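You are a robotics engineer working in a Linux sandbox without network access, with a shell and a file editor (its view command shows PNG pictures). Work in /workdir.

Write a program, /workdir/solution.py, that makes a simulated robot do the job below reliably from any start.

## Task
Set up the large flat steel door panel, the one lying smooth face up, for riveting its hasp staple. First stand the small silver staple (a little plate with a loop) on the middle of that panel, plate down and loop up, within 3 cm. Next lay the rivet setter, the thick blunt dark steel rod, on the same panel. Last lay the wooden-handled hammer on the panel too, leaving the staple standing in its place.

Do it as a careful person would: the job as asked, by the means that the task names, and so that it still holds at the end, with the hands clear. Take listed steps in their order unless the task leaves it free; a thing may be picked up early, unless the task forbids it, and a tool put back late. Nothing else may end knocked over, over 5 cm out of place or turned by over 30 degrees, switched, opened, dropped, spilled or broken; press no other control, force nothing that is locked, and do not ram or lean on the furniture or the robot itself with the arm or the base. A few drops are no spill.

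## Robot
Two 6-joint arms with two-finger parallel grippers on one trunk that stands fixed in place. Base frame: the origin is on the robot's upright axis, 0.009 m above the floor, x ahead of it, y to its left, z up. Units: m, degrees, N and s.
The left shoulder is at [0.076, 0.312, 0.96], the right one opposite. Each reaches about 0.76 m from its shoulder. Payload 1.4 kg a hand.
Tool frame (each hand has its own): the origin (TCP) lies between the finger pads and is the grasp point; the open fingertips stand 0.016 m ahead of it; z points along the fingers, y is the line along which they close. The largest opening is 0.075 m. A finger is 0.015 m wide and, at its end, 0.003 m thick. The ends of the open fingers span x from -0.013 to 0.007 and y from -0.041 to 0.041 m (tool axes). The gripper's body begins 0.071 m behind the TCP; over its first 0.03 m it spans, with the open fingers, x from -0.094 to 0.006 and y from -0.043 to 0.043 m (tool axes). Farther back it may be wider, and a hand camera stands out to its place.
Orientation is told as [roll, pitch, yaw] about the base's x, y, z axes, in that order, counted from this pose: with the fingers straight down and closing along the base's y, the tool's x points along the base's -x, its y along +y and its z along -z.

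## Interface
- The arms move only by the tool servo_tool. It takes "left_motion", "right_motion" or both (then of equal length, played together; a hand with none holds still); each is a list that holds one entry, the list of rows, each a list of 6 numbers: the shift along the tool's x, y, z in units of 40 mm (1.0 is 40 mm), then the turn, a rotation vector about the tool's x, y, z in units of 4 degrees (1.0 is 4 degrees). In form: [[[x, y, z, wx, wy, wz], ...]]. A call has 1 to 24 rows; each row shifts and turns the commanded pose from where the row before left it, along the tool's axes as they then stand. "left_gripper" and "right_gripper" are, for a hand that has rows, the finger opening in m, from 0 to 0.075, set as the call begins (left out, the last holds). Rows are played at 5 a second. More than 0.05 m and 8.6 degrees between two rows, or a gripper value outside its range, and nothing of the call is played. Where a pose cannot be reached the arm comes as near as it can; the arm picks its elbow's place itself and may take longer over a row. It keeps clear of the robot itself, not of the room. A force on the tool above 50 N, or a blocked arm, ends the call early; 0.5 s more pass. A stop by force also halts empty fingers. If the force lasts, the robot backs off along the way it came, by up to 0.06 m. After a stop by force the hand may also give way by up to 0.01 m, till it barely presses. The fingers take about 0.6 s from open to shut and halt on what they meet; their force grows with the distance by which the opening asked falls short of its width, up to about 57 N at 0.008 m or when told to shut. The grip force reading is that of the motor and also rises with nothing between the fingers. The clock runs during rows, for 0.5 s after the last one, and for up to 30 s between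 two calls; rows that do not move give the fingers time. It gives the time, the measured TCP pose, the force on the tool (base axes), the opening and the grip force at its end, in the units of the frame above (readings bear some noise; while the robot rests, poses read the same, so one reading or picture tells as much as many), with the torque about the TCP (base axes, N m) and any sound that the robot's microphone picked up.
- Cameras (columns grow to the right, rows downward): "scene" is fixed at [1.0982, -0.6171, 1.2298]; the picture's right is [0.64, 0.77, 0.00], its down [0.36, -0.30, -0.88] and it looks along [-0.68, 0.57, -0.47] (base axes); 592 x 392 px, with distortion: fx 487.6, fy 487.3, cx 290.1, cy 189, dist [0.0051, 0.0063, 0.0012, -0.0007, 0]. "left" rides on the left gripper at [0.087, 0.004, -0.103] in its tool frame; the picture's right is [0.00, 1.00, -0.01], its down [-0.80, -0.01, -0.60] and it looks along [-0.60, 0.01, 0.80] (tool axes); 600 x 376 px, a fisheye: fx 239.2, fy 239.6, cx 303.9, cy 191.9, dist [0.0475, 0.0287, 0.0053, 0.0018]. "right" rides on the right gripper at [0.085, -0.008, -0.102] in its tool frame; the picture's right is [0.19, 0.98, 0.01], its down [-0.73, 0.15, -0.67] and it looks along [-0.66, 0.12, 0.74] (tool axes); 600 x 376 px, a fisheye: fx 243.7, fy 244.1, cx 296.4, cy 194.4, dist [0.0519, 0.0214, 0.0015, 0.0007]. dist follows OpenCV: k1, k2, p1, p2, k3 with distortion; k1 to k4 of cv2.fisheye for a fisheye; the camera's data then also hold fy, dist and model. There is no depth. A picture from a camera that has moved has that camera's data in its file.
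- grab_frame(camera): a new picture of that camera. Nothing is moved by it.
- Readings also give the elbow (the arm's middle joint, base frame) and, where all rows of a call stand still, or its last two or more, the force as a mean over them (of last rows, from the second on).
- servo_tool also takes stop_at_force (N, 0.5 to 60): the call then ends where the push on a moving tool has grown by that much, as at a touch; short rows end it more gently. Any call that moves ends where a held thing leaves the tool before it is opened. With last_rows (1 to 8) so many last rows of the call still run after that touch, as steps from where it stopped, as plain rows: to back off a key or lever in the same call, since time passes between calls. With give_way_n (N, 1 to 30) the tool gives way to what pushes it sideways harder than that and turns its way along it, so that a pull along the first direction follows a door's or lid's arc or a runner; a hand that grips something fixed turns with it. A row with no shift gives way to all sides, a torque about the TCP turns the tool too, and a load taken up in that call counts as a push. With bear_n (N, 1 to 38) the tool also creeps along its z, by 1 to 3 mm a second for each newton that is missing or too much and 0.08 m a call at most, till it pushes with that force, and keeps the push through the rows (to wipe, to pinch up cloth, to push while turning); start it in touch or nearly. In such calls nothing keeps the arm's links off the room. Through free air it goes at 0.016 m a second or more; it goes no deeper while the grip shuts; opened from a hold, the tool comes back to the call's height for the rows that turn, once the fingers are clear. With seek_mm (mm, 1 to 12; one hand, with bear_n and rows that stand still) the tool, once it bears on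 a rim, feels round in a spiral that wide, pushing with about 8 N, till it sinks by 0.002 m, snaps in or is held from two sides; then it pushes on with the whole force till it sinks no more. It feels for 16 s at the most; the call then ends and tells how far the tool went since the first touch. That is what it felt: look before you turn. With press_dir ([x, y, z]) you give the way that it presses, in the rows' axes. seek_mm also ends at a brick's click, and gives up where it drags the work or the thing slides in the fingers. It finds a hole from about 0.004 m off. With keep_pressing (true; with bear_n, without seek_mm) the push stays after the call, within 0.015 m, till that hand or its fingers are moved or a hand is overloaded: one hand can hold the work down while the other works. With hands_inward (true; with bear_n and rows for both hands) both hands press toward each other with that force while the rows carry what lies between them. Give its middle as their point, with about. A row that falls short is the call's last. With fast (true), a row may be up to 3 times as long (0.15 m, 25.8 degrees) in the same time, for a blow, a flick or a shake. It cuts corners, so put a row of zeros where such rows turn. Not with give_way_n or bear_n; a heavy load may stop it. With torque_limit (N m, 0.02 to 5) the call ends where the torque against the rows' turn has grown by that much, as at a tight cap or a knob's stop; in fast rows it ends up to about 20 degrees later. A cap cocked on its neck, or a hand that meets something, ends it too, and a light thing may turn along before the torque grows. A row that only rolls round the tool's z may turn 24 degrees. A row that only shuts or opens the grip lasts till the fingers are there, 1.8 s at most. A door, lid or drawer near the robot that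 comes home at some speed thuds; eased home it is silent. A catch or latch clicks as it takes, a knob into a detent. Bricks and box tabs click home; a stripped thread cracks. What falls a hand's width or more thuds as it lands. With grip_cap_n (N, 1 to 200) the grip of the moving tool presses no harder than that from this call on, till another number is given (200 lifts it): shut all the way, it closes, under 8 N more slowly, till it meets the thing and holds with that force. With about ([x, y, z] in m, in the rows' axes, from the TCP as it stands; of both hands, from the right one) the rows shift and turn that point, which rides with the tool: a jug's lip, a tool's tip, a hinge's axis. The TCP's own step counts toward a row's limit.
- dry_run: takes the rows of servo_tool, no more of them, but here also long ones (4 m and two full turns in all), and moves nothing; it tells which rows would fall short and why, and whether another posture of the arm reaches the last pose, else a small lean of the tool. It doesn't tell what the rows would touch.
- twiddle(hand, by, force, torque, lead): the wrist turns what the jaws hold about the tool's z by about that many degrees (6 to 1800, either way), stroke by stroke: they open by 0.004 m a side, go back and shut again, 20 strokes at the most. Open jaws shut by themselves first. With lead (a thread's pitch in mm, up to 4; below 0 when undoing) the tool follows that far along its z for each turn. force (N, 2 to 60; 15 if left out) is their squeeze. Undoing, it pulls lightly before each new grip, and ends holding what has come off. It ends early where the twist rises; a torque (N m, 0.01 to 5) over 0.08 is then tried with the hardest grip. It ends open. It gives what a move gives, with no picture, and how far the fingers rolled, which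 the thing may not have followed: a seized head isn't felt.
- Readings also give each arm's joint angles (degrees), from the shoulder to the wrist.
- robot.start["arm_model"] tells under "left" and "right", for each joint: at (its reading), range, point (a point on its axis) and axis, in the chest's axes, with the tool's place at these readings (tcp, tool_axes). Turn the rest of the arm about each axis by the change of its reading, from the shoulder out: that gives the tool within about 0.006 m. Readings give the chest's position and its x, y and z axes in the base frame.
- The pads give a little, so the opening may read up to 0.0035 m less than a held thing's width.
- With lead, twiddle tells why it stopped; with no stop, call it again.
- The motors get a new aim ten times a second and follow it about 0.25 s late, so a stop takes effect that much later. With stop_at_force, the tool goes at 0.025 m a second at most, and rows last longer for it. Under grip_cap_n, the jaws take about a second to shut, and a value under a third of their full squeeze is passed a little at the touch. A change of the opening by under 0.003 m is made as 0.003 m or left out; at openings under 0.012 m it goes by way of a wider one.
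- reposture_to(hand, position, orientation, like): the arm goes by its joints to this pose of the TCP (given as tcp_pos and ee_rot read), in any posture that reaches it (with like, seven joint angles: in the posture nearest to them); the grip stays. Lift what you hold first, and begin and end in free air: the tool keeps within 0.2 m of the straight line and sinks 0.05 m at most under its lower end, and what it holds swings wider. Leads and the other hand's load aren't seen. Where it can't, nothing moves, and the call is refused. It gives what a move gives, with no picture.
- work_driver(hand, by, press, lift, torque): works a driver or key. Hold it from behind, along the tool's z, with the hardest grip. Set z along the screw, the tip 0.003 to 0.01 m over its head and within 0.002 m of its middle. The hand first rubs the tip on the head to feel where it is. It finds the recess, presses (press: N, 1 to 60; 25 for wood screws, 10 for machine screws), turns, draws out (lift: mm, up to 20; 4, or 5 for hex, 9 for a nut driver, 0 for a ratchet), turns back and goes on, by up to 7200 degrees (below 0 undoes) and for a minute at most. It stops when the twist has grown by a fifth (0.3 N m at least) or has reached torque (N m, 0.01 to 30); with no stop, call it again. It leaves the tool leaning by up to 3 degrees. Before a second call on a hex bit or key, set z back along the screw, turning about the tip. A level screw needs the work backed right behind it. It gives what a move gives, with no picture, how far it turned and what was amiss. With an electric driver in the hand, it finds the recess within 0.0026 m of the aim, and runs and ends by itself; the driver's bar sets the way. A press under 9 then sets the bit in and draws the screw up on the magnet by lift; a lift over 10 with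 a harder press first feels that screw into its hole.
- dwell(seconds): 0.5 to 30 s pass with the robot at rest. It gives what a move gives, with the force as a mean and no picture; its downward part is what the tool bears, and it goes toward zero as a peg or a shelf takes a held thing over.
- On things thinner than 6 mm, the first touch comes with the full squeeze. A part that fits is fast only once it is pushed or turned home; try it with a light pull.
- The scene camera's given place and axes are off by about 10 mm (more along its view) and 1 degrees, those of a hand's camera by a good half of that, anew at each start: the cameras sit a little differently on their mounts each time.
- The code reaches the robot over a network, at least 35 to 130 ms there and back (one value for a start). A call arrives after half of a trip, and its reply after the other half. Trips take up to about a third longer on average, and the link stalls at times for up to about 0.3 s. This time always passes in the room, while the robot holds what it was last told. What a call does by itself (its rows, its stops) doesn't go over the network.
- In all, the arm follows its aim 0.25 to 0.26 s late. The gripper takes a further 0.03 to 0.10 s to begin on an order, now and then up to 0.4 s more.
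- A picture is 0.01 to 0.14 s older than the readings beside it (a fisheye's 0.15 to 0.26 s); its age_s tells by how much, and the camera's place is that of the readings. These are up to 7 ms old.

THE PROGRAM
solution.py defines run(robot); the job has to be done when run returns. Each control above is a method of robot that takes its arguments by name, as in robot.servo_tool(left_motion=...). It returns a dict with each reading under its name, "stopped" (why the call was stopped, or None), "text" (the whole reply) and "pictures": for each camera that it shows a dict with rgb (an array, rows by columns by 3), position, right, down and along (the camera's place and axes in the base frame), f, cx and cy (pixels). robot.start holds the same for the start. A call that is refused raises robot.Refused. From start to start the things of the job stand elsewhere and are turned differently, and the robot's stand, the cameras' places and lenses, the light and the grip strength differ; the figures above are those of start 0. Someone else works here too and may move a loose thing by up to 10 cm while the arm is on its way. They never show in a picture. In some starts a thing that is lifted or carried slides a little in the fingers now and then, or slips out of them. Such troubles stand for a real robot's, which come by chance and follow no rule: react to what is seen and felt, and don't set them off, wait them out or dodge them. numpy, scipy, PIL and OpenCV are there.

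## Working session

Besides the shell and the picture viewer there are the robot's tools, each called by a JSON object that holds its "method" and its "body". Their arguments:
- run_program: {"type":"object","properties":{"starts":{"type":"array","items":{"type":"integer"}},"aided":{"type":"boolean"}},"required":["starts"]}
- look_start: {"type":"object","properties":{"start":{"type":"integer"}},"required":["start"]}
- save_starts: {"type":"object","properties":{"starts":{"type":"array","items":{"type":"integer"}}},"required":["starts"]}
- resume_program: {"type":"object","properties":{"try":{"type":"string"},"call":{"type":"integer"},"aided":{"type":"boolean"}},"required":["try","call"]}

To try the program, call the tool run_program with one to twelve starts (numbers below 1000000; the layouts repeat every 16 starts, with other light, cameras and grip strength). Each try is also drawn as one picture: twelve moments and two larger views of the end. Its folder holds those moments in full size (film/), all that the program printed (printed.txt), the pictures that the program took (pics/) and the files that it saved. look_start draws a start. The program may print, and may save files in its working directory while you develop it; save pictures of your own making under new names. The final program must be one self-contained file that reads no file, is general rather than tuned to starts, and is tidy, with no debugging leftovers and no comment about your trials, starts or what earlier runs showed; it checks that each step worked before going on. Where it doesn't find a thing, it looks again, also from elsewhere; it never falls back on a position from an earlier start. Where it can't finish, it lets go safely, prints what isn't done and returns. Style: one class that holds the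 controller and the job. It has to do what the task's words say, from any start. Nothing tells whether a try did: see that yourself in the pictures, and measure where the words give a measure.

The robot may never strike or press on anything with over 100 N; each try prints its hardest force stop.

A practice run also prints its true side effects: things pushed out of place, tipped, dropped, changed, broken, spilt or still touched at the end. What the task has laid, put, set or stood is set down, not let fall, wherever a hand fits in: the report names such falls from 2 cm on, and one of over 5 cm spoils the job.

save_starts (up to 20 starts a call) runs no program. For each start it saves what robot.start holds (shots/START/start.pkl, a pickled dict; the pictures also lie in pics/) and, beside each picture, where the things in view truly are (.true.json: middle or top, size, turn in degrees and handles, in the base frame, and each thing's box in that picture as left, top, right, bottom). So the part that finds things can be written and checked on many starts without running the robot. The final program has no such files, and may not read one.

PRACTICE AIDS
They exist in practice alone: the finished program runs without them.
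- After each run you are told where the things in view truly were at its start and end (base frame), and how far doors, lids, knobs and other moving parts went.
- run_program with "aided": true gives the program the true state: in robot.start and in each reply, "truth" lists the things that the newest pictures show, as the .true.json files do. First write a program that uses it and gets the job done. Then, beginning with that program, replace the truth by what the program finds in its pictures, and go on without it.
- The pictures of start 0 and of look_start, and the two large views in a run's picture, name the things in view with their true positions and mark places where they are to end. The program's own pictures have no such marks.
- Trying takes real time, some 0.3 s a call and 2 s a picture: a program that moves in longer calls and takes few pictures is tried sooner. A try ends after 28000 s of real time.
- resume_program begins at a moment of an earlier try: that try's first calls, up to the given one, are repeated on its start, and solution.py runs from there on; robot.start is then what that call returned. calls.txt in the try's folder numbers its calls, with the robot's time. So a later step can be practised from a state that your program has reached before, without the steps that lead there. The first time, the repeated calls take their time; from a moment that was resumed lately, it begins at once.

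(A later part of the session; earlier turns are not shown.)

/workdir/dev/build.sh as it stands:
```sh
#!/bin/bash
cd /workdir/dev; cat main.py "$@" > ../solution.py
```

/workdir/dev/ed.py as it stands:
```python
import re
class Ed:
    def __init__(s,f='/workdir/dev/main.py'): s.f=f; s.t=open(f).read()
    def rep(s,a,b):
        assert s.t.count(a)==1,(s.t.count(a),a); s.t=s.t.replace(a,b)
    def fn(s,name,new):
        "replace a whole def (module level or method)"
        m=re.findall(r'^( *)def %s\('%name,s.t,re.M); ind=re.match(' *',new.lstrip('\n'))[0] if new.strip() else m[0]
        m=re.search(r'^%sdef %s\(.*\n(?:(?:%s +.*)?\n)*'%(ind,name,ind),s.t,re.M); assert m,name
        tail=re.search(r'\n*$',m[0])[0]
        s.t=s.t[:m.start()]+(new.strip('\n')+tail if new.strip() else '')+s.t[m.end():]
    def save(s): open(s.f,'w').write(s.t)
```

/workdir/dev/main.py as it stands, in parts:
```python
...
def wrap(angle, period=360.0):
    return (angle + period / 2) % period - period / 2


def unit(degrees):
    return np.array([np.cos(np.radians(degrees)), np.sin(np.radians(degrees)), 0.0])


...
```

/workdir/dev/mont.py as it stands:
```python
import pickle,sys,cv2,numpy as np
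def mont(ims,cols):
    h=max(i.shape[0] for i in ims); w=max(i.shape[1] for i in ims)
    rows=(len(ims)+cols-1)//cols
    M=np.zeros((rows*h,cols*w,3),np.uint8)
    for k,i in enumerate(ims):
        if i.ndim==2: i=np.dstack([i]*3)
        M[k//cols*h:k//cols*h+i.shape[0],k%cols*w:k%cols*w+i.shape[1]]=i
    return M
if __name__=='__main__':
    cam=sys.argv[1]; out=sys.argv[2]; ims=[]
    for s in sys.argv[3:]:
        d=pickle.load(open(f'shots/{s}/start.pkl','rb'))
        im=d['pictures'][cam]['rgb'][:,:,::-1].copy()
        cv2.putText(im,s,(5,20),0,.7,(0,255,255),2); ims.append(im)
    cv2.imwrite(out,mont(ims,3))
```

View /workdir/runs/011_start214/film.png

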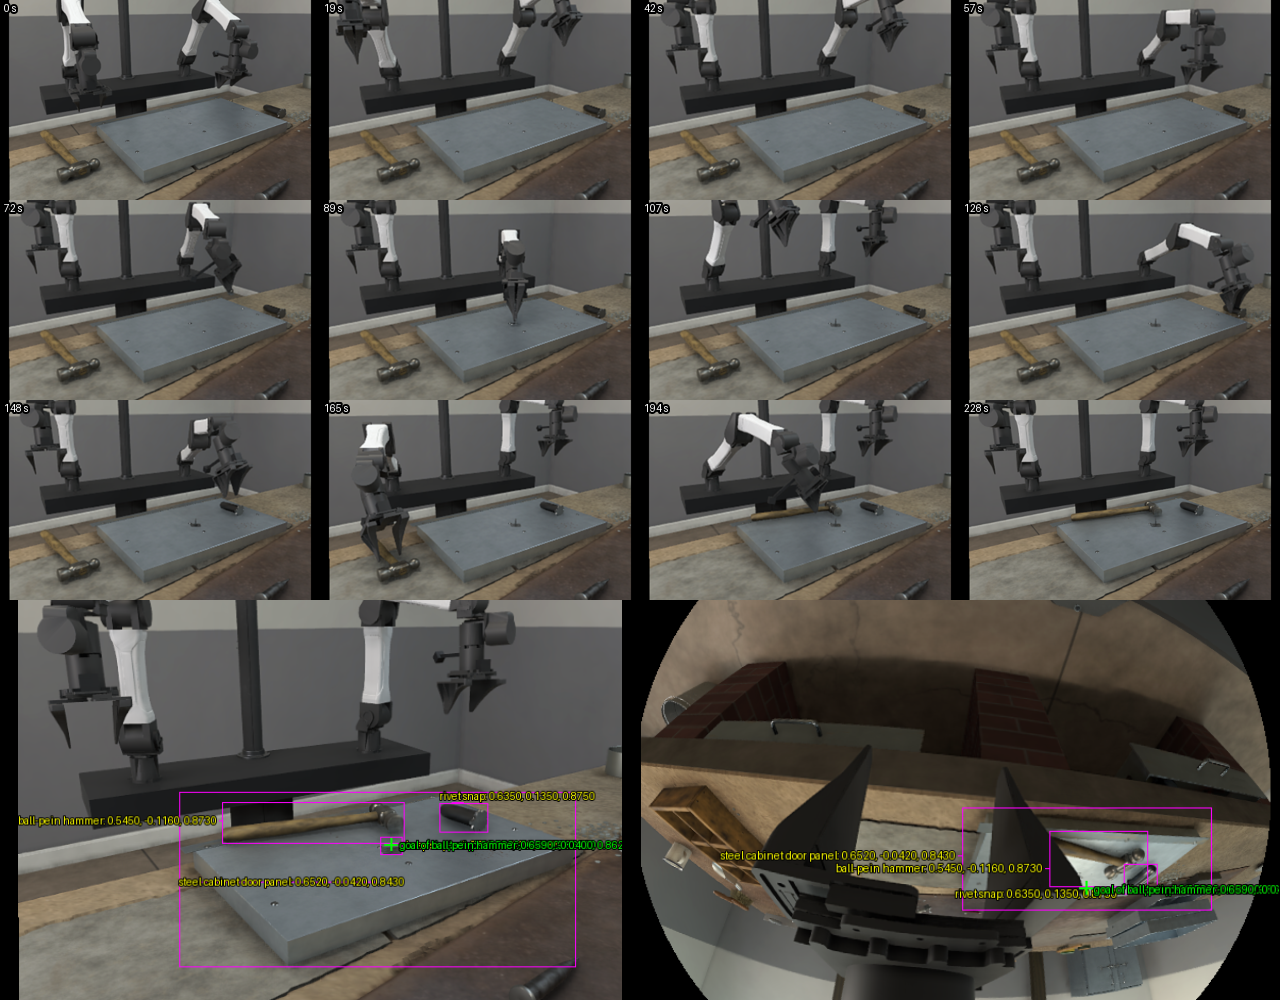

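```bash
cd /workdir && for s in 200 201 202; do echo == $s; grep -v "seen\|bear\|look" runs/011_start$s/trace.txt | cut -c1-200 ; done; echo; sed -n 91,200p runs/011_start214/trace.txt | grep -v "look" | cut -c1-200
```

```text
== 200
   8.1 panel [  0.486  -0.076   0.886 -98.762   1.167] shots 4 {'left': array([ 0.0039,  0.0021, -0.0057]), 'right': array([ 0.0064,  0.0033, -0.0019])}
  22.6   leads hammer [ 0.521 -0.512  0.852] yaw 12 tilt 0 L 0.52 | hammer [ 0.743 -0.656  0.852] yaw 166 tilt 0 L 0.32 | hammer [ 0.763 -0.579  0.852] yaw 176 tilt 0 L 0.30
  31.9 LOCATED hammer [ 0.531 -0.513  0.852] yaw 14 tilt 0 L 0.55  mid 0.435 margin -0.253
  31.9   leads setter [0.596 0.266 0.852] yaw 162 tilt 0 L 0.42 | setter [ 0.433 -0.748  0.852] yaw 27 tilt 0 L 0.32
  39.6 LOCATED setter [0.598 0.266 0.852] yaw 162 tilt 0 L 0.59  mid 0.364 margin -0.094
  39.6   leads staple [0.443 0.354 0.852] yaw 60 tilt 0 L 0.83 | staple [ 0.661 -0.77   0.852] yaw 22 tilt 0 L 0.33
  44.9 LOCATED staple [0.441 0.356 0.852] yaw 60 tilt 0 L 0.93  mid 0.441 margin -0.171
  44.9 PLAN staple left cost 1.4 rise 0.048 [  0.438   0.35    0.875   0.    -32.     60.   ] [  0.486  -0.078   0.908   0.    -32.    -41.566] gap 0.027
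  53.6 LOCATED staple [0.441 0.355 0.852] yaw 60 tilt 0 L 0.91  mid 0.441 margin -0.172
  53.6 PLAN staple left cost 1.4 rise 0.048 [  0.438   0.349   0.875   0.    -32.     60.   ] [  0.485  -0.079   0.908   0.    -32.    -41.706] gap 0.027
  58.6     shift [ 0.3 -5.8  0. ] shows True steep 0.67 staple [0.441 0.349 0.852] yaw 60 tilt 0 L 0.92
  61.8       settled off [ 0.2 -0.2  0.4 -0.1  0.  -0. ] lag [ 0.3 -0.5  4.3] w 0.0263 load 0.0
  63.4       TAKEN off [-0.7 -0.2 -1.   0.2  0.2  0.1] lag [-0.9  0.  -1.4] w 0.0014 load 0.0
  83.1       step off [0.6 2.1 2.4 0.1 0.5 0.5] lag [1.5 1.5 0.3] w 0.0014 load -0.3
  84.1       step off [ 2.9 -0.7  2.1 -0.  -0.4  0.2] lag [3.4 0.8 2.1] w 0.0014 load 0.0
  85.1       step off [ 3.4 -1.   2.3 -0.  -0.6  0.2] lag [3.9 0.5 5.3] w 0.0014 load 0.0
  86.1       step off [ 5.3 -3.   2.  -0.1 -1.5  0.3] lag [ 5.8 -1.5  8. ] w 0.0014 load 0.0
  87.1       step off [ 6.2 -4.   2.  -0.1 -1.9  0.3] lag [ 6.7 -2.5 11. ] w 0.0014 load 0.0
  88.3       step off [ 7.2 -4.2  2.5 -0.1 -2.1  0.5] lag [ 1.  -0.1  1.5] w 0.0014 load 0.0
 100.8 LOCATED staple [ 0.496 -0.089  0.886] yaw 135 tilt 0 L 0.80 IN PLACE mid 0.014 margin 0.139
 108.1 LOCATED setter [0.596 0.265 0.853] yaw 165 tilt 0 L 0.61  mid 0.363 margin -0.091
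 108.1 PLAN setter left cost 1.5 rise 0.048 [  0.592   0.267   0.874   0.    -23.    -15.   ] [  0.552   0.099   0.907   0.    -23.     -8.669] gap 0.043
 111.4     shift [9.6 0.  0. ] shows True steep 0.75 setter [0.606 0.265 0.853] yaw 165 tilt 0 L 0.49
 118.5       settled off [-1.7 -0.2 -1.8 -0.1  0.4  0.1] lag [ 1.  -1.2 -7.9] w 0.0518 load 0.0
 120.1       TAKEN off [-3.   0.  -2.8 -0.1  0.6  0. ] lag [-1.3  0.2 -1. ] w 0.0274 load 0.0
 128.8 !! stopped in row 3 (left hand): the held thing left the tool; the commanded pose is now the measured one []
 128.8       LOST off [ 7.5 -2.8 13.2 -0.4 -2.6 -0.1] lag [0. 0. 0.] w 0.0 load 4.1
 135.4 LOCATED setter [0.563 0.139 0.885] yaw 172 tilt 0 L 0.49 IN PLACE mid 0.233 margin 0.042
 141.9 LOCATED hammer [ 0.529 -0.513  0.852] yaw 10 tilt 0 L 0.54  mid 0.435 margin -0.240
 141.9 PLAN hammer right cost 4.2 rise 0.055 [  0.49   -0.52    0.872   0.    -38.     10.5  ] [  0.527  -0.258   0.905   0.    -38.    -38.734] gap 0.015
 147.0     shift [-4.8  1.9  0. ] shows True steep 0.52 hammer [ 0.517 -0.513  0.852] yaw 12 tilt 0 L 0.45
 150.1       settled off [ 1.  -0.2  1.5 -0.5 -0.2  0.5] lag [ 1.6 -0.1  5.9] w 0.0518 load 0.0
 151.7       TAKEN off [ 1.6  0.9  1.4 -0.4 -0.3  0.5] lag [0.6 1.1 0. ] w 0.0223 load 0.0
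 154.3 !! stopped in row 9 (right hand): the held thing left the tool; the commanded pose is now the measured one []
 154.3       LOST off [19.5 -8.1 25.9 -5.5 -5.   4.6] lag [0. 0. 0.] w 0.0 load 4.5
 161.3 LOCATED hammer [ 0.523 -0.513  0.853] yaw 14 tilt 0 L 0.52  mid 0.434 margin -0.253
 161.3 PLAN hammer right cost 4.3 rise 0.055 [  0.484  -0.522   0.873   0.    -38.     13.5  ] [  0.53   -0.257   0.906   0.    -38.    -38.122] gap 0.015
 166.3     shift [-3.9 -1.8  0. ] shows True steep 0.54 hammer [ 0.513 -0.516  0.853] yaw 12 tilt 0 L 0.43
 170.5       settled off [ 0.7 -0.2 -0.1 -0.3 -0.1  0.1] lag [ 1.1 -1.1  7.4] w 0.0518 load 0.0
 172.1       TAKEN off [ 0.3  1.  -0.2  0.1 -0.1 -0.1] lag [-0.4  1.2 -0.1] w 0.0227 load 0.0
 186.5       step off [ 0.9  2.4  7.8  1.   0.5 -0.2] lag [-13.8   2.  -16.8] w 0.0227 load 4.4
 188.5       step off [-0.3 -0.1  2.7  0.1  0.1 -0.1] lag [0.6 1.4 3.4] w 0.0227 load 0.0
 189.5       step off [-0.3  0.4  2.7  0.1  0.1 -0. ] lag [0.6 1.9 6.4] w 0.0227 load 0.0
 190.5       step off [ 0.4 -0.3  2.5  0.1 -0.2 -0.1] lag [1.3 1.3 9.2] w 0.0227 load 0.0
 191.7       step off [ 0.5 -0.5  2.9  0.2 -0.2 -0.1] lag [ 0.1 -0.2  1.4] w 0.0227 load 0.0
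 199.4 LOCATED hammer [ 0.558 -0.281  0.886] yaw 322 tilt 0 L 0.59 IN PLACE mid 0.211 margin 0.033
 202.5 LOCATED staple [ 0.495 -0.091  0.886] yaw 135 tilt 0 L 0.80 IN PLACE mid 0.014 margin 0.139
 210.1 LOCATED setter [0.564 0.139 0.886] yaw 170 tilt 0 L 0.59 IN PLACE mid 0.233 margin 0.042
 216.8 LOCATED hammer [ 0.556 -0.28   0.886] yaw 320 tilt 0 L 0.59 IN PLACE mid 0.212 margin 0.038
 220.4 END cpu 21 pictures 26
== 201
   6.7 panel [  0.485  -0.074   0.85  -97.041   1.132] shots 4 {'left': array([-0.0058,  0.0029,  0.0171]), 'right': array([ 0.0016, -0.0011, -0.004 ])}
  21.3   leads hammer [ 0.481 -0.497  0.816] yaw 337 tilt 0 L 0.54 | hammer [ 0.703 -0.617  0.816] yaw 172 tilt 0 L 0.33 | hammer [0.286 0.263 0.816] yaw 260 tilt 0 L 0.31
  31.2 LOCATED hammer [ 0.48  -0.5    0.816] yaw 339 tilt 0 L 0.60  mid 0.425 margin -0.196
  31.2   leads setter [0.571 0.275 0.816] yaw 162 tilt 0 L 0.34 | setter [0.339 0.414 0.816] yaw 82 tilt 0 L 0.29
  40.8 LOCATED setter [0.572 0.276 0.817] yaw 162 tilt 0 L 0.65  mid 0.361 margin -0.103
  40.8   leads staple [0.473 0.289 0.817] yaw 38 tilt 0 L 0.66 | staple [ 0.397 -0.762  0.817] yaw 60 tilt 0 L 0.35 | staple [ 0.635 -0.34   0.817] yaw 82 tilt 0 L 0.33
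  46.5 LOCATED staple [0.472 0.292 0.817] yaw 30 tilt 0 L 0.82  mid 0.367 margin -0.119
  46.5 PLAN staple left cost 1.1 rise 0.047 [  0.466   0.289   0.84    0.    -29.     30.   ] [  0.484  -0.07    0.872   0.    -29.    -41.094] gap 0.041
  55.9 LOCATED staple [0.471 0.289 0.818] yaw 30 tilt 0 L 0.82  mid 0.366 margin -0.118
  55.9 PLAN staple left cost 1.1 rise 0.047 [  0.466   0.286   0.841   0.    -29.     30.   ] [  0.485  -0.072   0.872   0.    -29.    -41.197] gap 0.043
  61.1     shift [-4.9 -4.9  0. ] shows True steep 0.71 staple [0.466 0.284 0.818] yaw 30 tilt 0 L 0.82
  65.1       settled off [ 1.5  0.   0.7 -0.1  0.1  0.1] lag [ 1.5 -0.   5.8] w 0.0264 load 0.0
  66.8       TAKEN off [ 1.6  0.5  0.5 -0.1 -0.   0.2] lag [ 0.1  0.5 -0.2] w 0.0012 load 0.0
  83.8       step off [-0.3  2.9  7.8  0.4  0.1  0.5] lag [1.5 1.  8.5] w 0.0012 load -0.8
  84.8       step off [ 0.9  0.2  4.7 -0.2 -0.1  0.3] lag [0.5 2.  4.7] w 0.0012 load 0.0
  85.8       step off [ 1.9 -1.   4.9 -0.1 -0.4  0.3] lag [1.5 0.8 7.9] w 0.0012 load 0.0
  86.8       step off [ 2.7 -1.3  4.4 -0.1 -0.6  0.3] lag [ 2.3  0.5 10.4] w 0.0012 load 0.0
  88.0       step off [ 3.3 -0.8  4.7 -0.  -0.7  0.4] lag [0.6 0.5 1.3] w 0.0012 load 0.0
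 100.7 LOCATED staple [ 0.492 -0.081  0.85 ] yaw 135 tilt 0 L 0.68 IN PLACE mid 0.010 margin 0.137
 108.2 LOCATED setter [0.567 0.277 0.818] yaw 162 tilt 0 L 0.64  mid 0.360 margin -0.103
 108.2 PLAN setter left cost 1.3 rise 0.047 [  0.563   0.278   0.839   0.    -14.    -17.812] [  0.522   0.103   0.871   0.    -14.    -21.904] gap 0.051
 110.7     shift [ 2.4 -1.2  0. ] shows True steep 0.82 setter [0.569 0.275 0.818] yaw 162 tilt 0 L 0.65
 119.8       settled off [ 0.1 -1.1  2.4 -0.2 -0.2  0.2] lag [-2.4  1.6 -6.9] w 0.052 load 0.0
 121.4       TAKEN off [ 0.2 -0.8  1.9 -0.2 -0.2  0.2] lag [ 0.1  0.3 -0.4] w 0.0262 load 0.0
 133.2       step off [-0.2  0.8  7.5 -0.1  0.1 -0.1] lag [-4.4  2.1 -8.3] w 0.0262 load 3.1
 134.6       step off [-1.1  0.7  4.2 -0.1  0.  -0.2] lag [-1.4  0.9  4.2] w 0.0262 load 0.0
 135.6       step off [-1.2  0.6  4.  -0.2 -0.3 -0.2] lag [-1.5  0.8  7. ] w 0.0262 load 0.0
 136.6       step off [-1.1  0.6  3.8 -0.2 -0.3 -0.2] lag [-1.4  0.8  9.8] w 0.0262 load 0.0
 137.8       step off [-1.   1.1  4.2 -0.2 -0.3 -0.1] lag [0.1 0.5 1.4] w 0.0262 load 0.0
 143.0 LOCATED setter [0.522 0.101 0.85 ] yaw 155 tilt 0 L 0.66 IN PLACE mid 0.179 margin 0.073
 149.5 LOCATED hammer [ 0.478 -0.499  0.818] yaw 339 tilt 0 L 0.59  mid 0.425 margin -0.197
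 149.5 PLAN hammer right cost 3.8 rise 0.053 [  0.442  -0.485   0.837   0.    -38.    -21.   ] [  0.52   -0.242   0.869   0.    -38.    -37.039] gap 0.017
 154.1     shift [-0.2 -1.1  0. ] shows True steep 0.56 hammer [ 0.478 -0.5    0.818] yaw 336 tilt 0 L 0.41
 158.4       settled off [ 1.  -0.4  1.2  0.1 -0.  -0. ] lag [ 1.5 -0.2  5.6] w 0.0519 load 0.0
 160.0       TAKEN off [ 1.7  1.   1.4  0.5 -0.  -0. ] lag [0.6 1.4 0.1] w 0.0223 load 0.0
 175.4       step off [2.  3.4 8.  0.8 0.2 0.1] lag [-17.9   2.  -21.9] w 0.0221 load 5.5
 177.7       step off [-2.5  2.1  0.   0.1  0.9  0.1] lag [-1.1  4.  -0.1] w 0.0221 load 0.0
 178.7       step off [-2.5  1.8 -0.1  0.1  0.9  0. ] lag [-1.1  3.7  2.8] w 0.0221 load 0.0
 179.7       step off [-2.5  2.1 -0.3  0.1  0.9  0.1] lag [-1.1  4.   5.6] w 0.0221 load 0.0
 180.7       step off [-2.4  1.7 -0.5  0.1  0.8  0. ] lag [-1.   3.6  8.4] w 0.0221 load 0.0
 181.9       step off [-2.4  2.1  0.   0.1  0.9  0. ] lag [0.  0.4 1.5] w 0.0221 load 0.0
 190.4 LOCATED hammer [ 0.548 -0.266  0.85 ] yaw 320 tilt 0 L 0.66 IN PLACE mid 0.200 margin 0.028
 193.6 LOCATED staple [ 0.491 -0.083  0.85 ] yaw 135 tilt 0 L 0.63 IN PLACE mid 0.010 margin 0.138
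 201.5 LOCATED setter [0.522 0.102 0.85 ] yaw 155 tilt 0 L 0.62 IN PLACE mid 0.179 margin 0.072
 208.5 LOCATED hammer [ 0.547 -0.264  0.85 ] yaw 320 tilt 0 L 0.63 IN PLACE mid 0.198 margin 0.027
 212.1 END cpu 20 pictures 25
== 202
   6.7 panel [0.554 0.006 0.864 4.015 1.148] shots 4 {'left': array([ 0.0004, -0.0016,  0.0115]), 'right': array([ 0.0002,  0.0026, -0.0034])}
  20.9   leads hammer [ 0.585 -0.422  0.833] yaw 6 tilt 0 L 0.50 | hammer [ 0.846 -0.426  0.833] yaw 184 tilt 0 L 0.31 | hammer [ 0.617 -0.626  0.833] yaw 137 tilt 0 L 0.27
  30.5 LOCATED hammer [ 0.585 -0.422  0.833] yaw 5 tilt 0 L 0.54  mid 0.433 margin -0.297
  30.5   leads setter [0.548 0.352 0.833] yaw 172 tilt 0 L 0.29
  39.8 LOCATED setter [0.546 0.353 0.833] yaw 172 tilt 0 L 0.67  mid 0.342 margin -0.185
  39.8   leads staple [0.436 0.304 0.833] yaw 22 tilt 0 L 0.58
  45.4 LOCATED staple [0.432 0.302 0.833] yaw 15 tilt 0 L 0.74  mid 0.315 margin -0.153
  45.4 PLAN staple left cost 0.9 rise 0.047 [  0.427   0.3     0.856   0.    -26.     15.   ] [  0.547   0.013   0.888   0.    -26.    -30.48 ] gap 0.069
  53.7 LOCATED staple [0.43  0.3   0.834] yaw 22 tilt 0 L 0.76  mid 0.317 margin -0.156
  53.7 PLAN staple left cost 0.9 rise 0.047 [  0.424   0.298   0.857   0.    -26.     22.5  ] [  0.545   0.01    0.89    0.    -26.    -30.835] gap 0.074
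  58.4     shift [1.4 0.  0. ] shows True steep 0.74 staple [0.431 0.3   0.834] yaw 22 tilt 0 L 0.76
  62.5       settled off [-0.7 -0.5 -0.4  0.1  0.1 -0.1] lag [0.6 0.5 4.4] w 0.026 load 0.0
  64.1       TAKEN off [-1.3 -0.3 -2.   0.   0.1  0.1] lag [-0.6  0.2 -1.6] w 0.0016 load 0.0
  78.7       step off [-1.3  2.5  2.3  0.   0.4  0.5] lag [0.9 1.2 3.2] w 0.0016 load -0.9
  79.7       step off [ 1.   0.3  2.5 -0.1 -0.5  0. ] lag [0.1 2.1 2.7] w 0.0016 load 0.0
  80.7       step off [ 1.   0.2  2.2 -0.1 -0.5  0. ] lag [0.1 2.  5.4] w 0.0016 load 0.0
  81.7       step off [ 3.8 -1.4  2.  -0.1 -1.3 -0. ] lag [2.9 0.4 8.3] w 0.0016 load 0.0
  82.7       step off [ 4.8 -1.3  2.4 -0.1 -1.7  0.2] lag [1.  0.1 1.4] w 0.0016 load 0.0
  88.7 LOCATED staple [0.557 0.005 0.866] yaw 150 tilt 0 L 0.57 IN PLACE mid 0.008 margin 0.148
  92.4 LOCATED setter [0.543 0.354 0.834] yaw 172 tilt 0 L 0.65  mid 0.342 margin -0.185
  92.4 PLAN setter left cost 1.4 rise 0.047 [ 0.54   0.354  0.855  0.    -8.    -7.5  ] [  0.451   0.092   0.887   0.     -8.    -10.754] gap 0.103
  94.7     shift [0. 0. 0.] shows True steep 0.86 setter [0.543 0.354 0.834] yaw 175 tilt 0 L 0.57
  99.7       settled off [-0.2  0.5 -1.6 -0.2 -0.3  0.1] lag [-1.1  0.2 -7.6] w 0.052 load 0.0
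 101.3       TAKEN off [-0.4  0.3 -2.  -0.2 -0.2  0.3] lag [-0.2 -0.1 -0.4] w 0.0268 load 0.0
 116.1       step off [ 0.3 -1.2 10.6 -0.9 -0.6  0. ] lag [-3.1  0.9 -4.1] w 0.0268 load 3.6
 117.5       step off [-1.3  0.1  0.9 -0.1  0.5 -0.2] lag [-1.1 -0.9  1. ] w 0.0268 load 0.0
 118.5       step off [-1.   0.5  0.8 -0.1  0.5 -0.1] lag [-0.8 -0.5  3.9] w 0.0268 load 0.0
 119.5       step off [-0.9  0.5  0.7 -0.1  0.5 -0.1] lag [-0.7 -0.5  6.8] w 0.0268 load 0.0
 120.5       step off [-0.9  0.4  0.5 -0.1  0.5 -0.1] lag [-0.7 -0.6  9.6] w 0.0268 load 0.0
 121.7       step off [-1.   0.9  1.1 -0.2  0.4 -0.1] lag [-0.1  0.5  1.6] w 0.0268 load 0.0
 128.3 LOCATED setter [0.445 0.094 0.866] yaw 162 tilt 0 L 0.57 IN PLACE mid 0.133 margin 0.059
 135.0 LOCATED hammer [ 0.586 -0.42   0.834] yaw 8 tilt 0 L 0.55  mid 0.433 margin -0.296
 135.0 PLAN hammer right cost 4.4 rise 0.054 [  0.547  -0.425   0.853   0.    -38.      8.   ] [  0.609  -0.092   0.886   0.    -38.      4.483] gap 0.014
 139.5     shift [-4.   1.9  0. ] shows True steep 0.55 hammer [ 0.577 -0.418  0.834] yaw 10 tilt 0 L 0.38
 143.7       settled off [-0.2  1.  -1.3  0.3  0.2  0.1] lag [1.6 1.1 4. ] w 0.052 load 0.0
 145.3       TAKEN off [ 1.1 -0.3 -0.6 -0.2 -0.   0.1] lag [ 1.3 -1.3  0.7] w 0.0226 load 0.0
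 163.1       step off [ 3.5  3.6 14.1  0.8 -1.   0. ] lag [-16.2  -3.1 -26.5] w 0.0226 load 5.3
 165.5       step off [ 0.1  1.9  4.   0.6 -0.1 -0.1] lag [2.5 4.4 4. ] w 0.0226 load 0.0
 166.5       step off [ 0.2  1.8  3.8  0.5 -0.1 -0.1] lag [2.6 4.3 6.8] w 0.0226 load 0.0
 167.5       step off [ 0.3  2.   3.6  0.5 -0.1 -0.1] lag [2.7 4.5 9.6] w 0.0226 load 0.0
 168.7       step off [-0.   2.9  3.8  0.6 -0.2 -0. ] lag [-0.3  0.9  1.2] w 0.0226 load 0.0
 174.7 LOCATED hammer [ 0.648 -0.09   0.866] yaw 4 tilt 0 L 0.44 IN PLACE mid 0.143 margin 0.027
 189.9 panel [0.554 0.005 0.866 3.852 1.146] shots 27 {'left': array([ 0.0005, -0.0017,  0.0117]), 'right': array([ 0.0002,  0.0024, -0.0034])}
 199.9 LOCATED staple [0.558 0.003 0.868] yaw 150 tilt 0 L 0.59 IN PLACE mid 0.009 margin 0.148
 202.2 LOCATED setter [0.453 0.091 0.867] yaw 165 tilt 0 L 0.62 IN PLACE mid 0.128 margin 0.063
 209.9 LOCATED hammer [ 0.653 -0.089  0.868] yaw 6 tilt 0 L 0.41 IN PLACE mid 0.143 margin 0.029
 214.3 END cpu 24 pictures 30

 149.9     seen 22 setter [0.634 0.132 0.864] yaw 2 tilt 0 L 0.58 | setter [0.619 0.142 0.864] yaw 5 tilt 0 L 0.33
 149.9 LOCATED setter [0.634 0.132 0.864] yaw 2 tilt 0 L 0.58 IN PLACE mid 0.177 margin 0.085
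 156.8     seen 23 hammer [ 0.718 -0.412  0.833] yaw 10 tilt 0 L 0.45 | hammer [ 0.699 -0.414  0.833] yaw 12 tilt 0 L 0.25
 156.8 LOCATED hammer [ 0.718 -0.412  0.833] yaw 10 tilt 0 L 0.45  mid 0.376 margin -0.146
 156.8 PLAN hammer right cost 6.5 rise 0.061 [  0.657  -0.423   0.852   0.    -38.     10.5  ] [  0.553  -0.042   0.884   0.    -38.     79.409] gap 0.015
 160.9     shift [-2.2  3.7  0. ] shows True steep 0.47 hammer [ 0.71  -0.41   0.833] yaw 14 tilt 0 L 0.31
 166.1       settled off [ 0.2 -0.4  1.8 -0.2 -0.4  0.1] lag [-2.2 -1.7 -3.9] w 0.0517 load 0.0
 167.7       TAKEN off [ 0.  -1.4  1.1 -0.3 -0.3  0.2] lag [-0.2 -1.  -0.7] w 0.0236 load 0.0
 170.2       bear off [-1.6 -2.7  2.6 -0.5  0.2  0.1] lag [-20.8   1.4 -38.1] w 0.0236 load 5.3
 172.4       bear off [ 2.3 -3.9 -2.  -0.4  0.1 -0.4] lag [-21.9  -0.3 -50.4] w 0.0236 load 7.1
 174.6       bear off [ 5.2 -4.7 -1.6 -0.8 -0.2 -0.2] lag [-22.5  -2.2 -54.8] w 0.0236 load 8.1
 175.7       bear off [ 6.7 -4.8  1.4 -0.6 -0.5 -0.2] lag [-21.5  -4.  -51.2] w 0.0236 load 7.9
 176.9       bear off [ 7.6 -4.8  0.2 -0.6 -0.3 -0.5] lag [-19.6  -5.8 -49.6] w 0.0236 load 7.8
 178.0       bear off [ 7.3 -4.6 -0.1 -0.9 -0.2 -0.4] lag [-19.2  -7.2 -48.3] w 0.0236 load 7.9
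 179.2       bear off [ 5.3 -4.2 -0.8 -0.9 -0.2 -0.2] lag [-20.5  -8.5 -47.9] w 0.0236 load 8.0
 180.3       bear off [ 6.9 -4.1 -0.4 -1.3 -0.2  0.1] lag [-18.2 -10.1 -47.1] w 0.0236 load 8.0
 181.5       bear off [ 5.1 -3.6 -1.1 -1.1 -0.  -0.3] lag [-19.1 -11.1 -47.3] w 0.0236 load 8.2
 182.6       bear off [ 5.9 -2.2 10.4 -2.2 -1.   0.9] lag [-17.2 -11.2 -36.1] w 0.0236 load 6.7
 183.8       bear off [ 3.  -4.5 10.7 -1.9 -0.2  0.3] lag [-14.6 -12.7 -27. ] w 0.0236 load 5.1
 184.9       bear off [-0.6 -8.2  1.  -0.4  1.1 -1. ] lag [-13.2 -15.1 -27.7] w 0.0236 load 5.0
 186.1       bear off [-0.3 -7.5  0.9 -0.5  1.5 -0.4] lag [-11.3 -14.7 -27. ] w 0.0236 load 4.9
 187.7       step off [ 3.5 -2.3 10.  -0.8 -0.3  0.1] lag [ -8.4  -9.8 -21.2] w 0.0236 load 4.9
 189.6       step off [ 1.3 -1.3  4.5 -0.4 -0.3 -0.1] lag [ 3.8 -1.9  4.3] w 0.0236 load 0.0
 190.6       step off [ 1.3 -1.2  4.2 -0.4 -0.3 -0.1] lag [ 3.8 -1.8  7. ] w 0.0236 load 0.0
 191.5       step off [ 1.3 -1.2  4.  -0.4 -0.3 -0.2] lag [ 3.8 -1.8  9.8] w 0.0236 load 0.0
 192.7       step off [ 1.6 -2.3  1.7 -0.4 -0.4 -0.4] lag [ 0.3 -1.1 -1.3] w 0.0236 load 0.0
 205.1     seen 25 hammer [0.56  0.019 0.865] yaw 82 tilt 0 L 0.51 | hammer [0.509 0.033 0.865] yaw 86 tilt 0 L 0.26
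 205.1 LOCATED hammer [0.56  0.019 0.865] yaw 82 tilt 0 L 0.51 IN PLACE mid 0.111 margin 0.026
 213.6     seen 26 staple [ 0.674 -0.046  0.864] yaw 142 tilt 0 L 0.50 | staple [0.626 0.025 0.864] yaw 90 tilt 0 L 0.28
 213.6 LOCATED staple [ 0.674 -0.046  0.864] yaw 142 tilt 0 L 0.50 IN PLACE mid 0.022 margin 0.122
 221.5     seen 27 setter [0.631 0.132 0.864] yaw 8 tilt 0 L 0.56 | setter [0.617 0.141 0.864] yaw 2 tilt 0 L 0.34
 221.5 LOCATED setter [0.631 0.132 0.864] yaw 8 tilt 0 L 0.56 IN PLACE mid 0.177 margin 0.085
 223.5     seen 28 hammer [0.562 0.018 0.864] yaw 80 tilt 0 L 0.54 | hammer [0.512 0.032 0.864] yaw 83 tilt 0 L 0.28
 223.5 LOCATED hammer [0.562 0.018 0.864] yaw 80 tilt 0 L 0.54 IN PLACE mid 0.109 margin 0.020
 228.1 END cpu 22 pictures 29
```

```bash
cd /workdir && python dev/show.py 011_start214 16 24 011_start200 17 19 && grep "look" runs/011_start200/trace.txt | cut -c1-60 | sed -n 10,20p
```

```text
  58.6    look 13 left st_hover gain 0  panel [  0.485  -0.0
 100.8    look 14 right st_close0 gain 55  panel [  0.483  -
 108.1    look 15 left se_close0 gain 35  panel [  0.481  -0
 111.4    look 16 left se_hover gain 37  panel [  0.482  -0.
 135.4    look 17 left se_close0 gain 52  panel [  0.482  -0
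 141.9    look 18 right ha_close0 gain 0  panel [  0.482  -0
 147.0    look 19 right ha_hover gain 40  panel [  0.483  -0
 161.3    look 20 right ha_close0 gain 0  panel [  0.483  -0
 166.3    look 21 right ha_hover gain 47  panel [  0.483  -0
 199.4    look 22 right ha_close0 gain 40  panel [  0.484  -
 202.5    look 23 right st_close0 gain 54  panel [  0.482  -
```

View /workdir/dev/a.png

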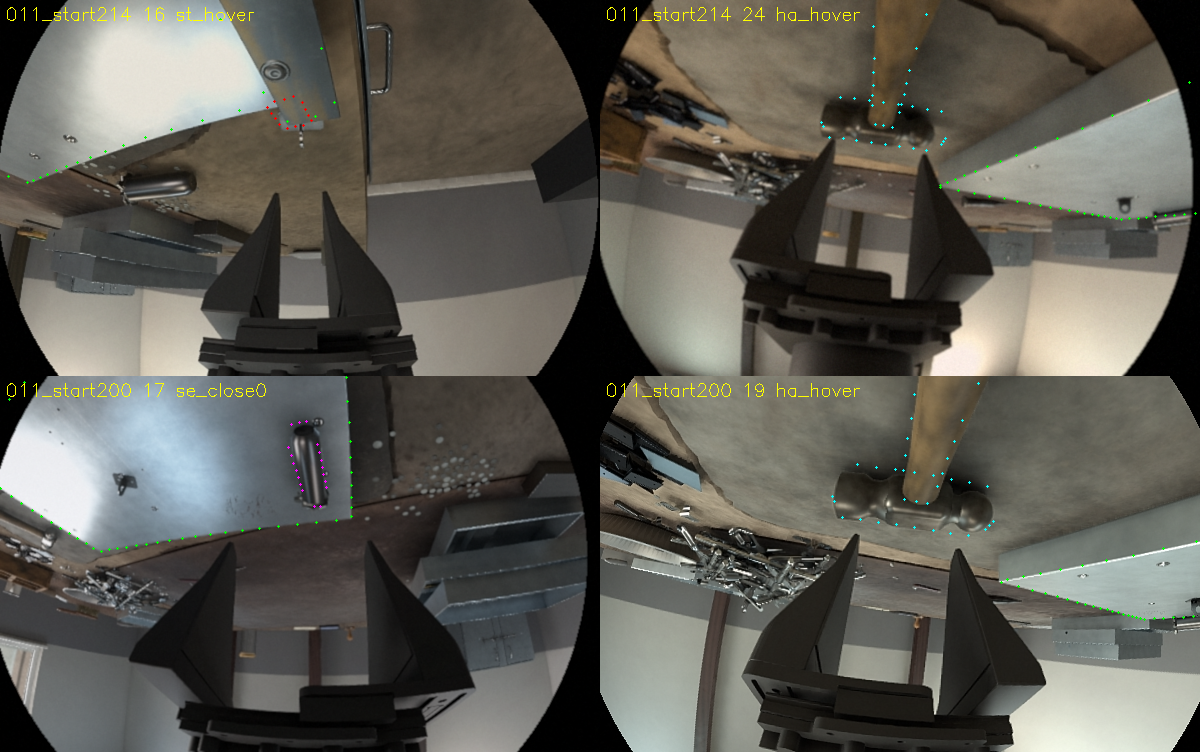

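```bash
cd /workdir && grep -B3 -A3 ASTRAY runs/011_start202/trace.txt | cut -c1-200; cat > dev/e2.py <<'EOF'
from ed import Ed
e=Ed()
e.rep('''        if seen.likeness < 0.75 * thing.model.likely:
            return None''','''        if seen.likeness < 0.75 * thing.model.likely or abs(wrap(seen.yaw - thing.yaw, 180)) > 25:
            return None''')
e.rep('''ATTEMPTS = 8
''','''SKID = 0.009  # how far the soft wrist lets the staple skid outward as it is set down
ATTEMPTS = 8
''')
e.rep("origin = middle - short * unit(heading)","origin = middle - (short + SKID) * unit(heading)")
e.save()
EOF
cd dev && python e2.py; cd ..; python dev/show.py 011_start202 20 21 22 29
```

```text
  92.4     seen 16 setter [0.543 0.354 0.834] yaw 172 tilt 0 L 0.65 | setter [0.536 0.329 0.834] yaw 172 tilt 0 L 0.31
  92.4 LOCATED setter [0.543 0.354 0.834] yaw 172 tilt 0 L 0.65  mid 0.342 margin -0.185
  92.4 PLAN setter left cost 1.4 rise 0.047 [ 0.54   0.354  0.855  0.    -8.    -7.5  ] [  0.451   0.092   0.887   0.     -8.    -10.754] gap 0.103
  94.7    look 17 left se_hover gain 0 ASTRAY panel [0.552 0.006 0.866 4.246 1.15 ]
  94.7     shift [0. 0. 0.] shows True steep 0.86 setter [0.543 0.354 0.834] yaw 175 tilt 0 L 0.57
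  99.7       settled off [-0.2  0.5 -1.6 -0.2 -0.3  0.1] lag [-1.1  0.2 -7.6] w 0.052 load 0.0
 101.3       TAKEN off [-0.4  0.3 -2.  -0.2 -0.2  0.3] lag [-0.2 -0.1 -0.4] w 0.0268 load 0.0
--
 174.7    look 21 right ha_close0 gain 53  panel [0.549 0.007 0.866 4.186 1.15 ]
 174.7     seen 21 hammer [ 0.648 -0.09   0.866] yaw 4 tilt 0 L 0.44 | hammer [ 0.625 -0.104  0.866] yaw 14 tilt 0 L 0.31
 174.7 LOCATED hammer [ 0.648 -0.09   0.866] yaw 4 tilt 0 L 0.44 IN PLACE mid 0.143 margin 0.027
 183.2    look 22 left st_close0 gain 0 ASTRAY panel [0.549 0.007 0.866 4.186 1.15 ]
 189.9 panel [0.554 0.005 0.866 3.852 1.146] shots 27 {'left': array([ 0.0005, -0.0017,  0.0117]), 'right': array([ 0.0002,  0.0024, -0.0034])}
 199.9    look 27 left P gain 58  panel [0.552 0.002 0.868 3.759 1.142]
 199.9     seen 27 staple [0.558 0.003 0.868] yaw 150 tilt 0 L 0.59 | staple [ 0.672 -0.08   0.868] yaw 128 tilt 0 L 0.17
```

View /workdir/dev/a.png

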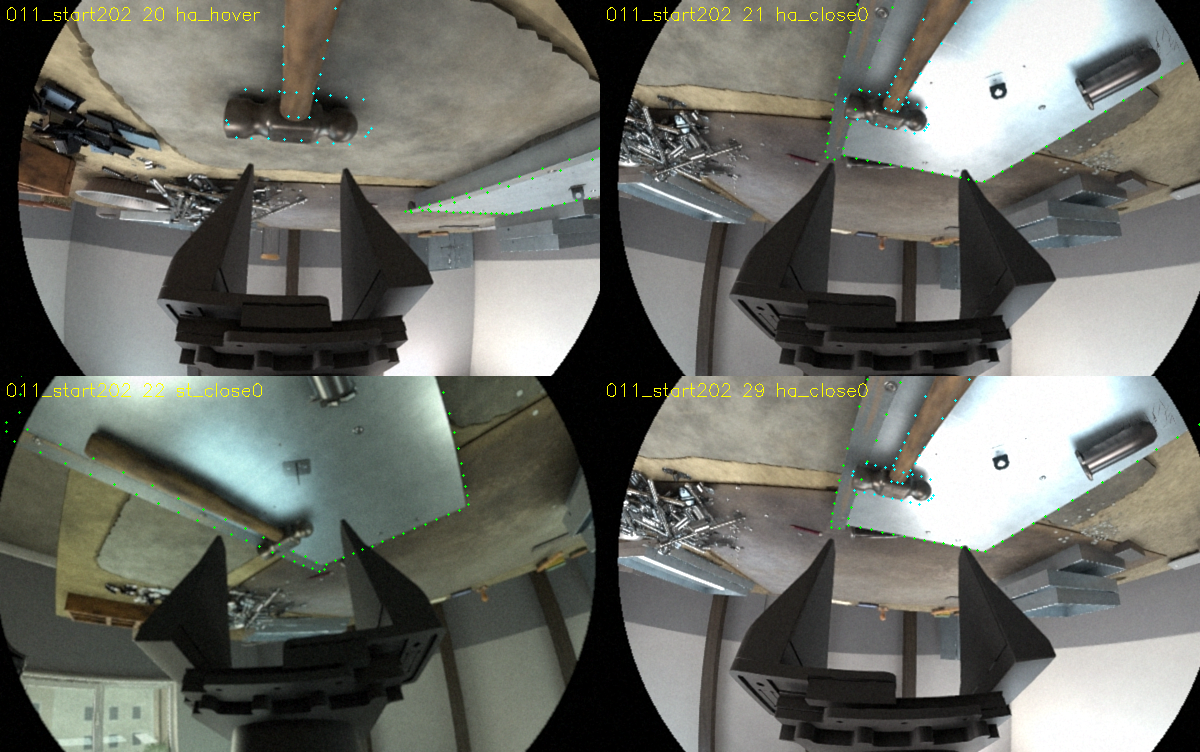

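```bash
cd /workdir && dev/build.sh tracer.py && python -c "import solution" && ls runs/011_start202 runs/011_start202/pics | head -20
```

```text
runs/011_start202:
calls.txt
film
film.png
log.pkl
pics
printed.txt
solution.py
trace.txt

runs/011_start202/pics:
000_left.json
000_left.png
000_right.json
000_right.png
000_scene.json
000_scene.png
003_left.json
003_left.png
004_right.json
```

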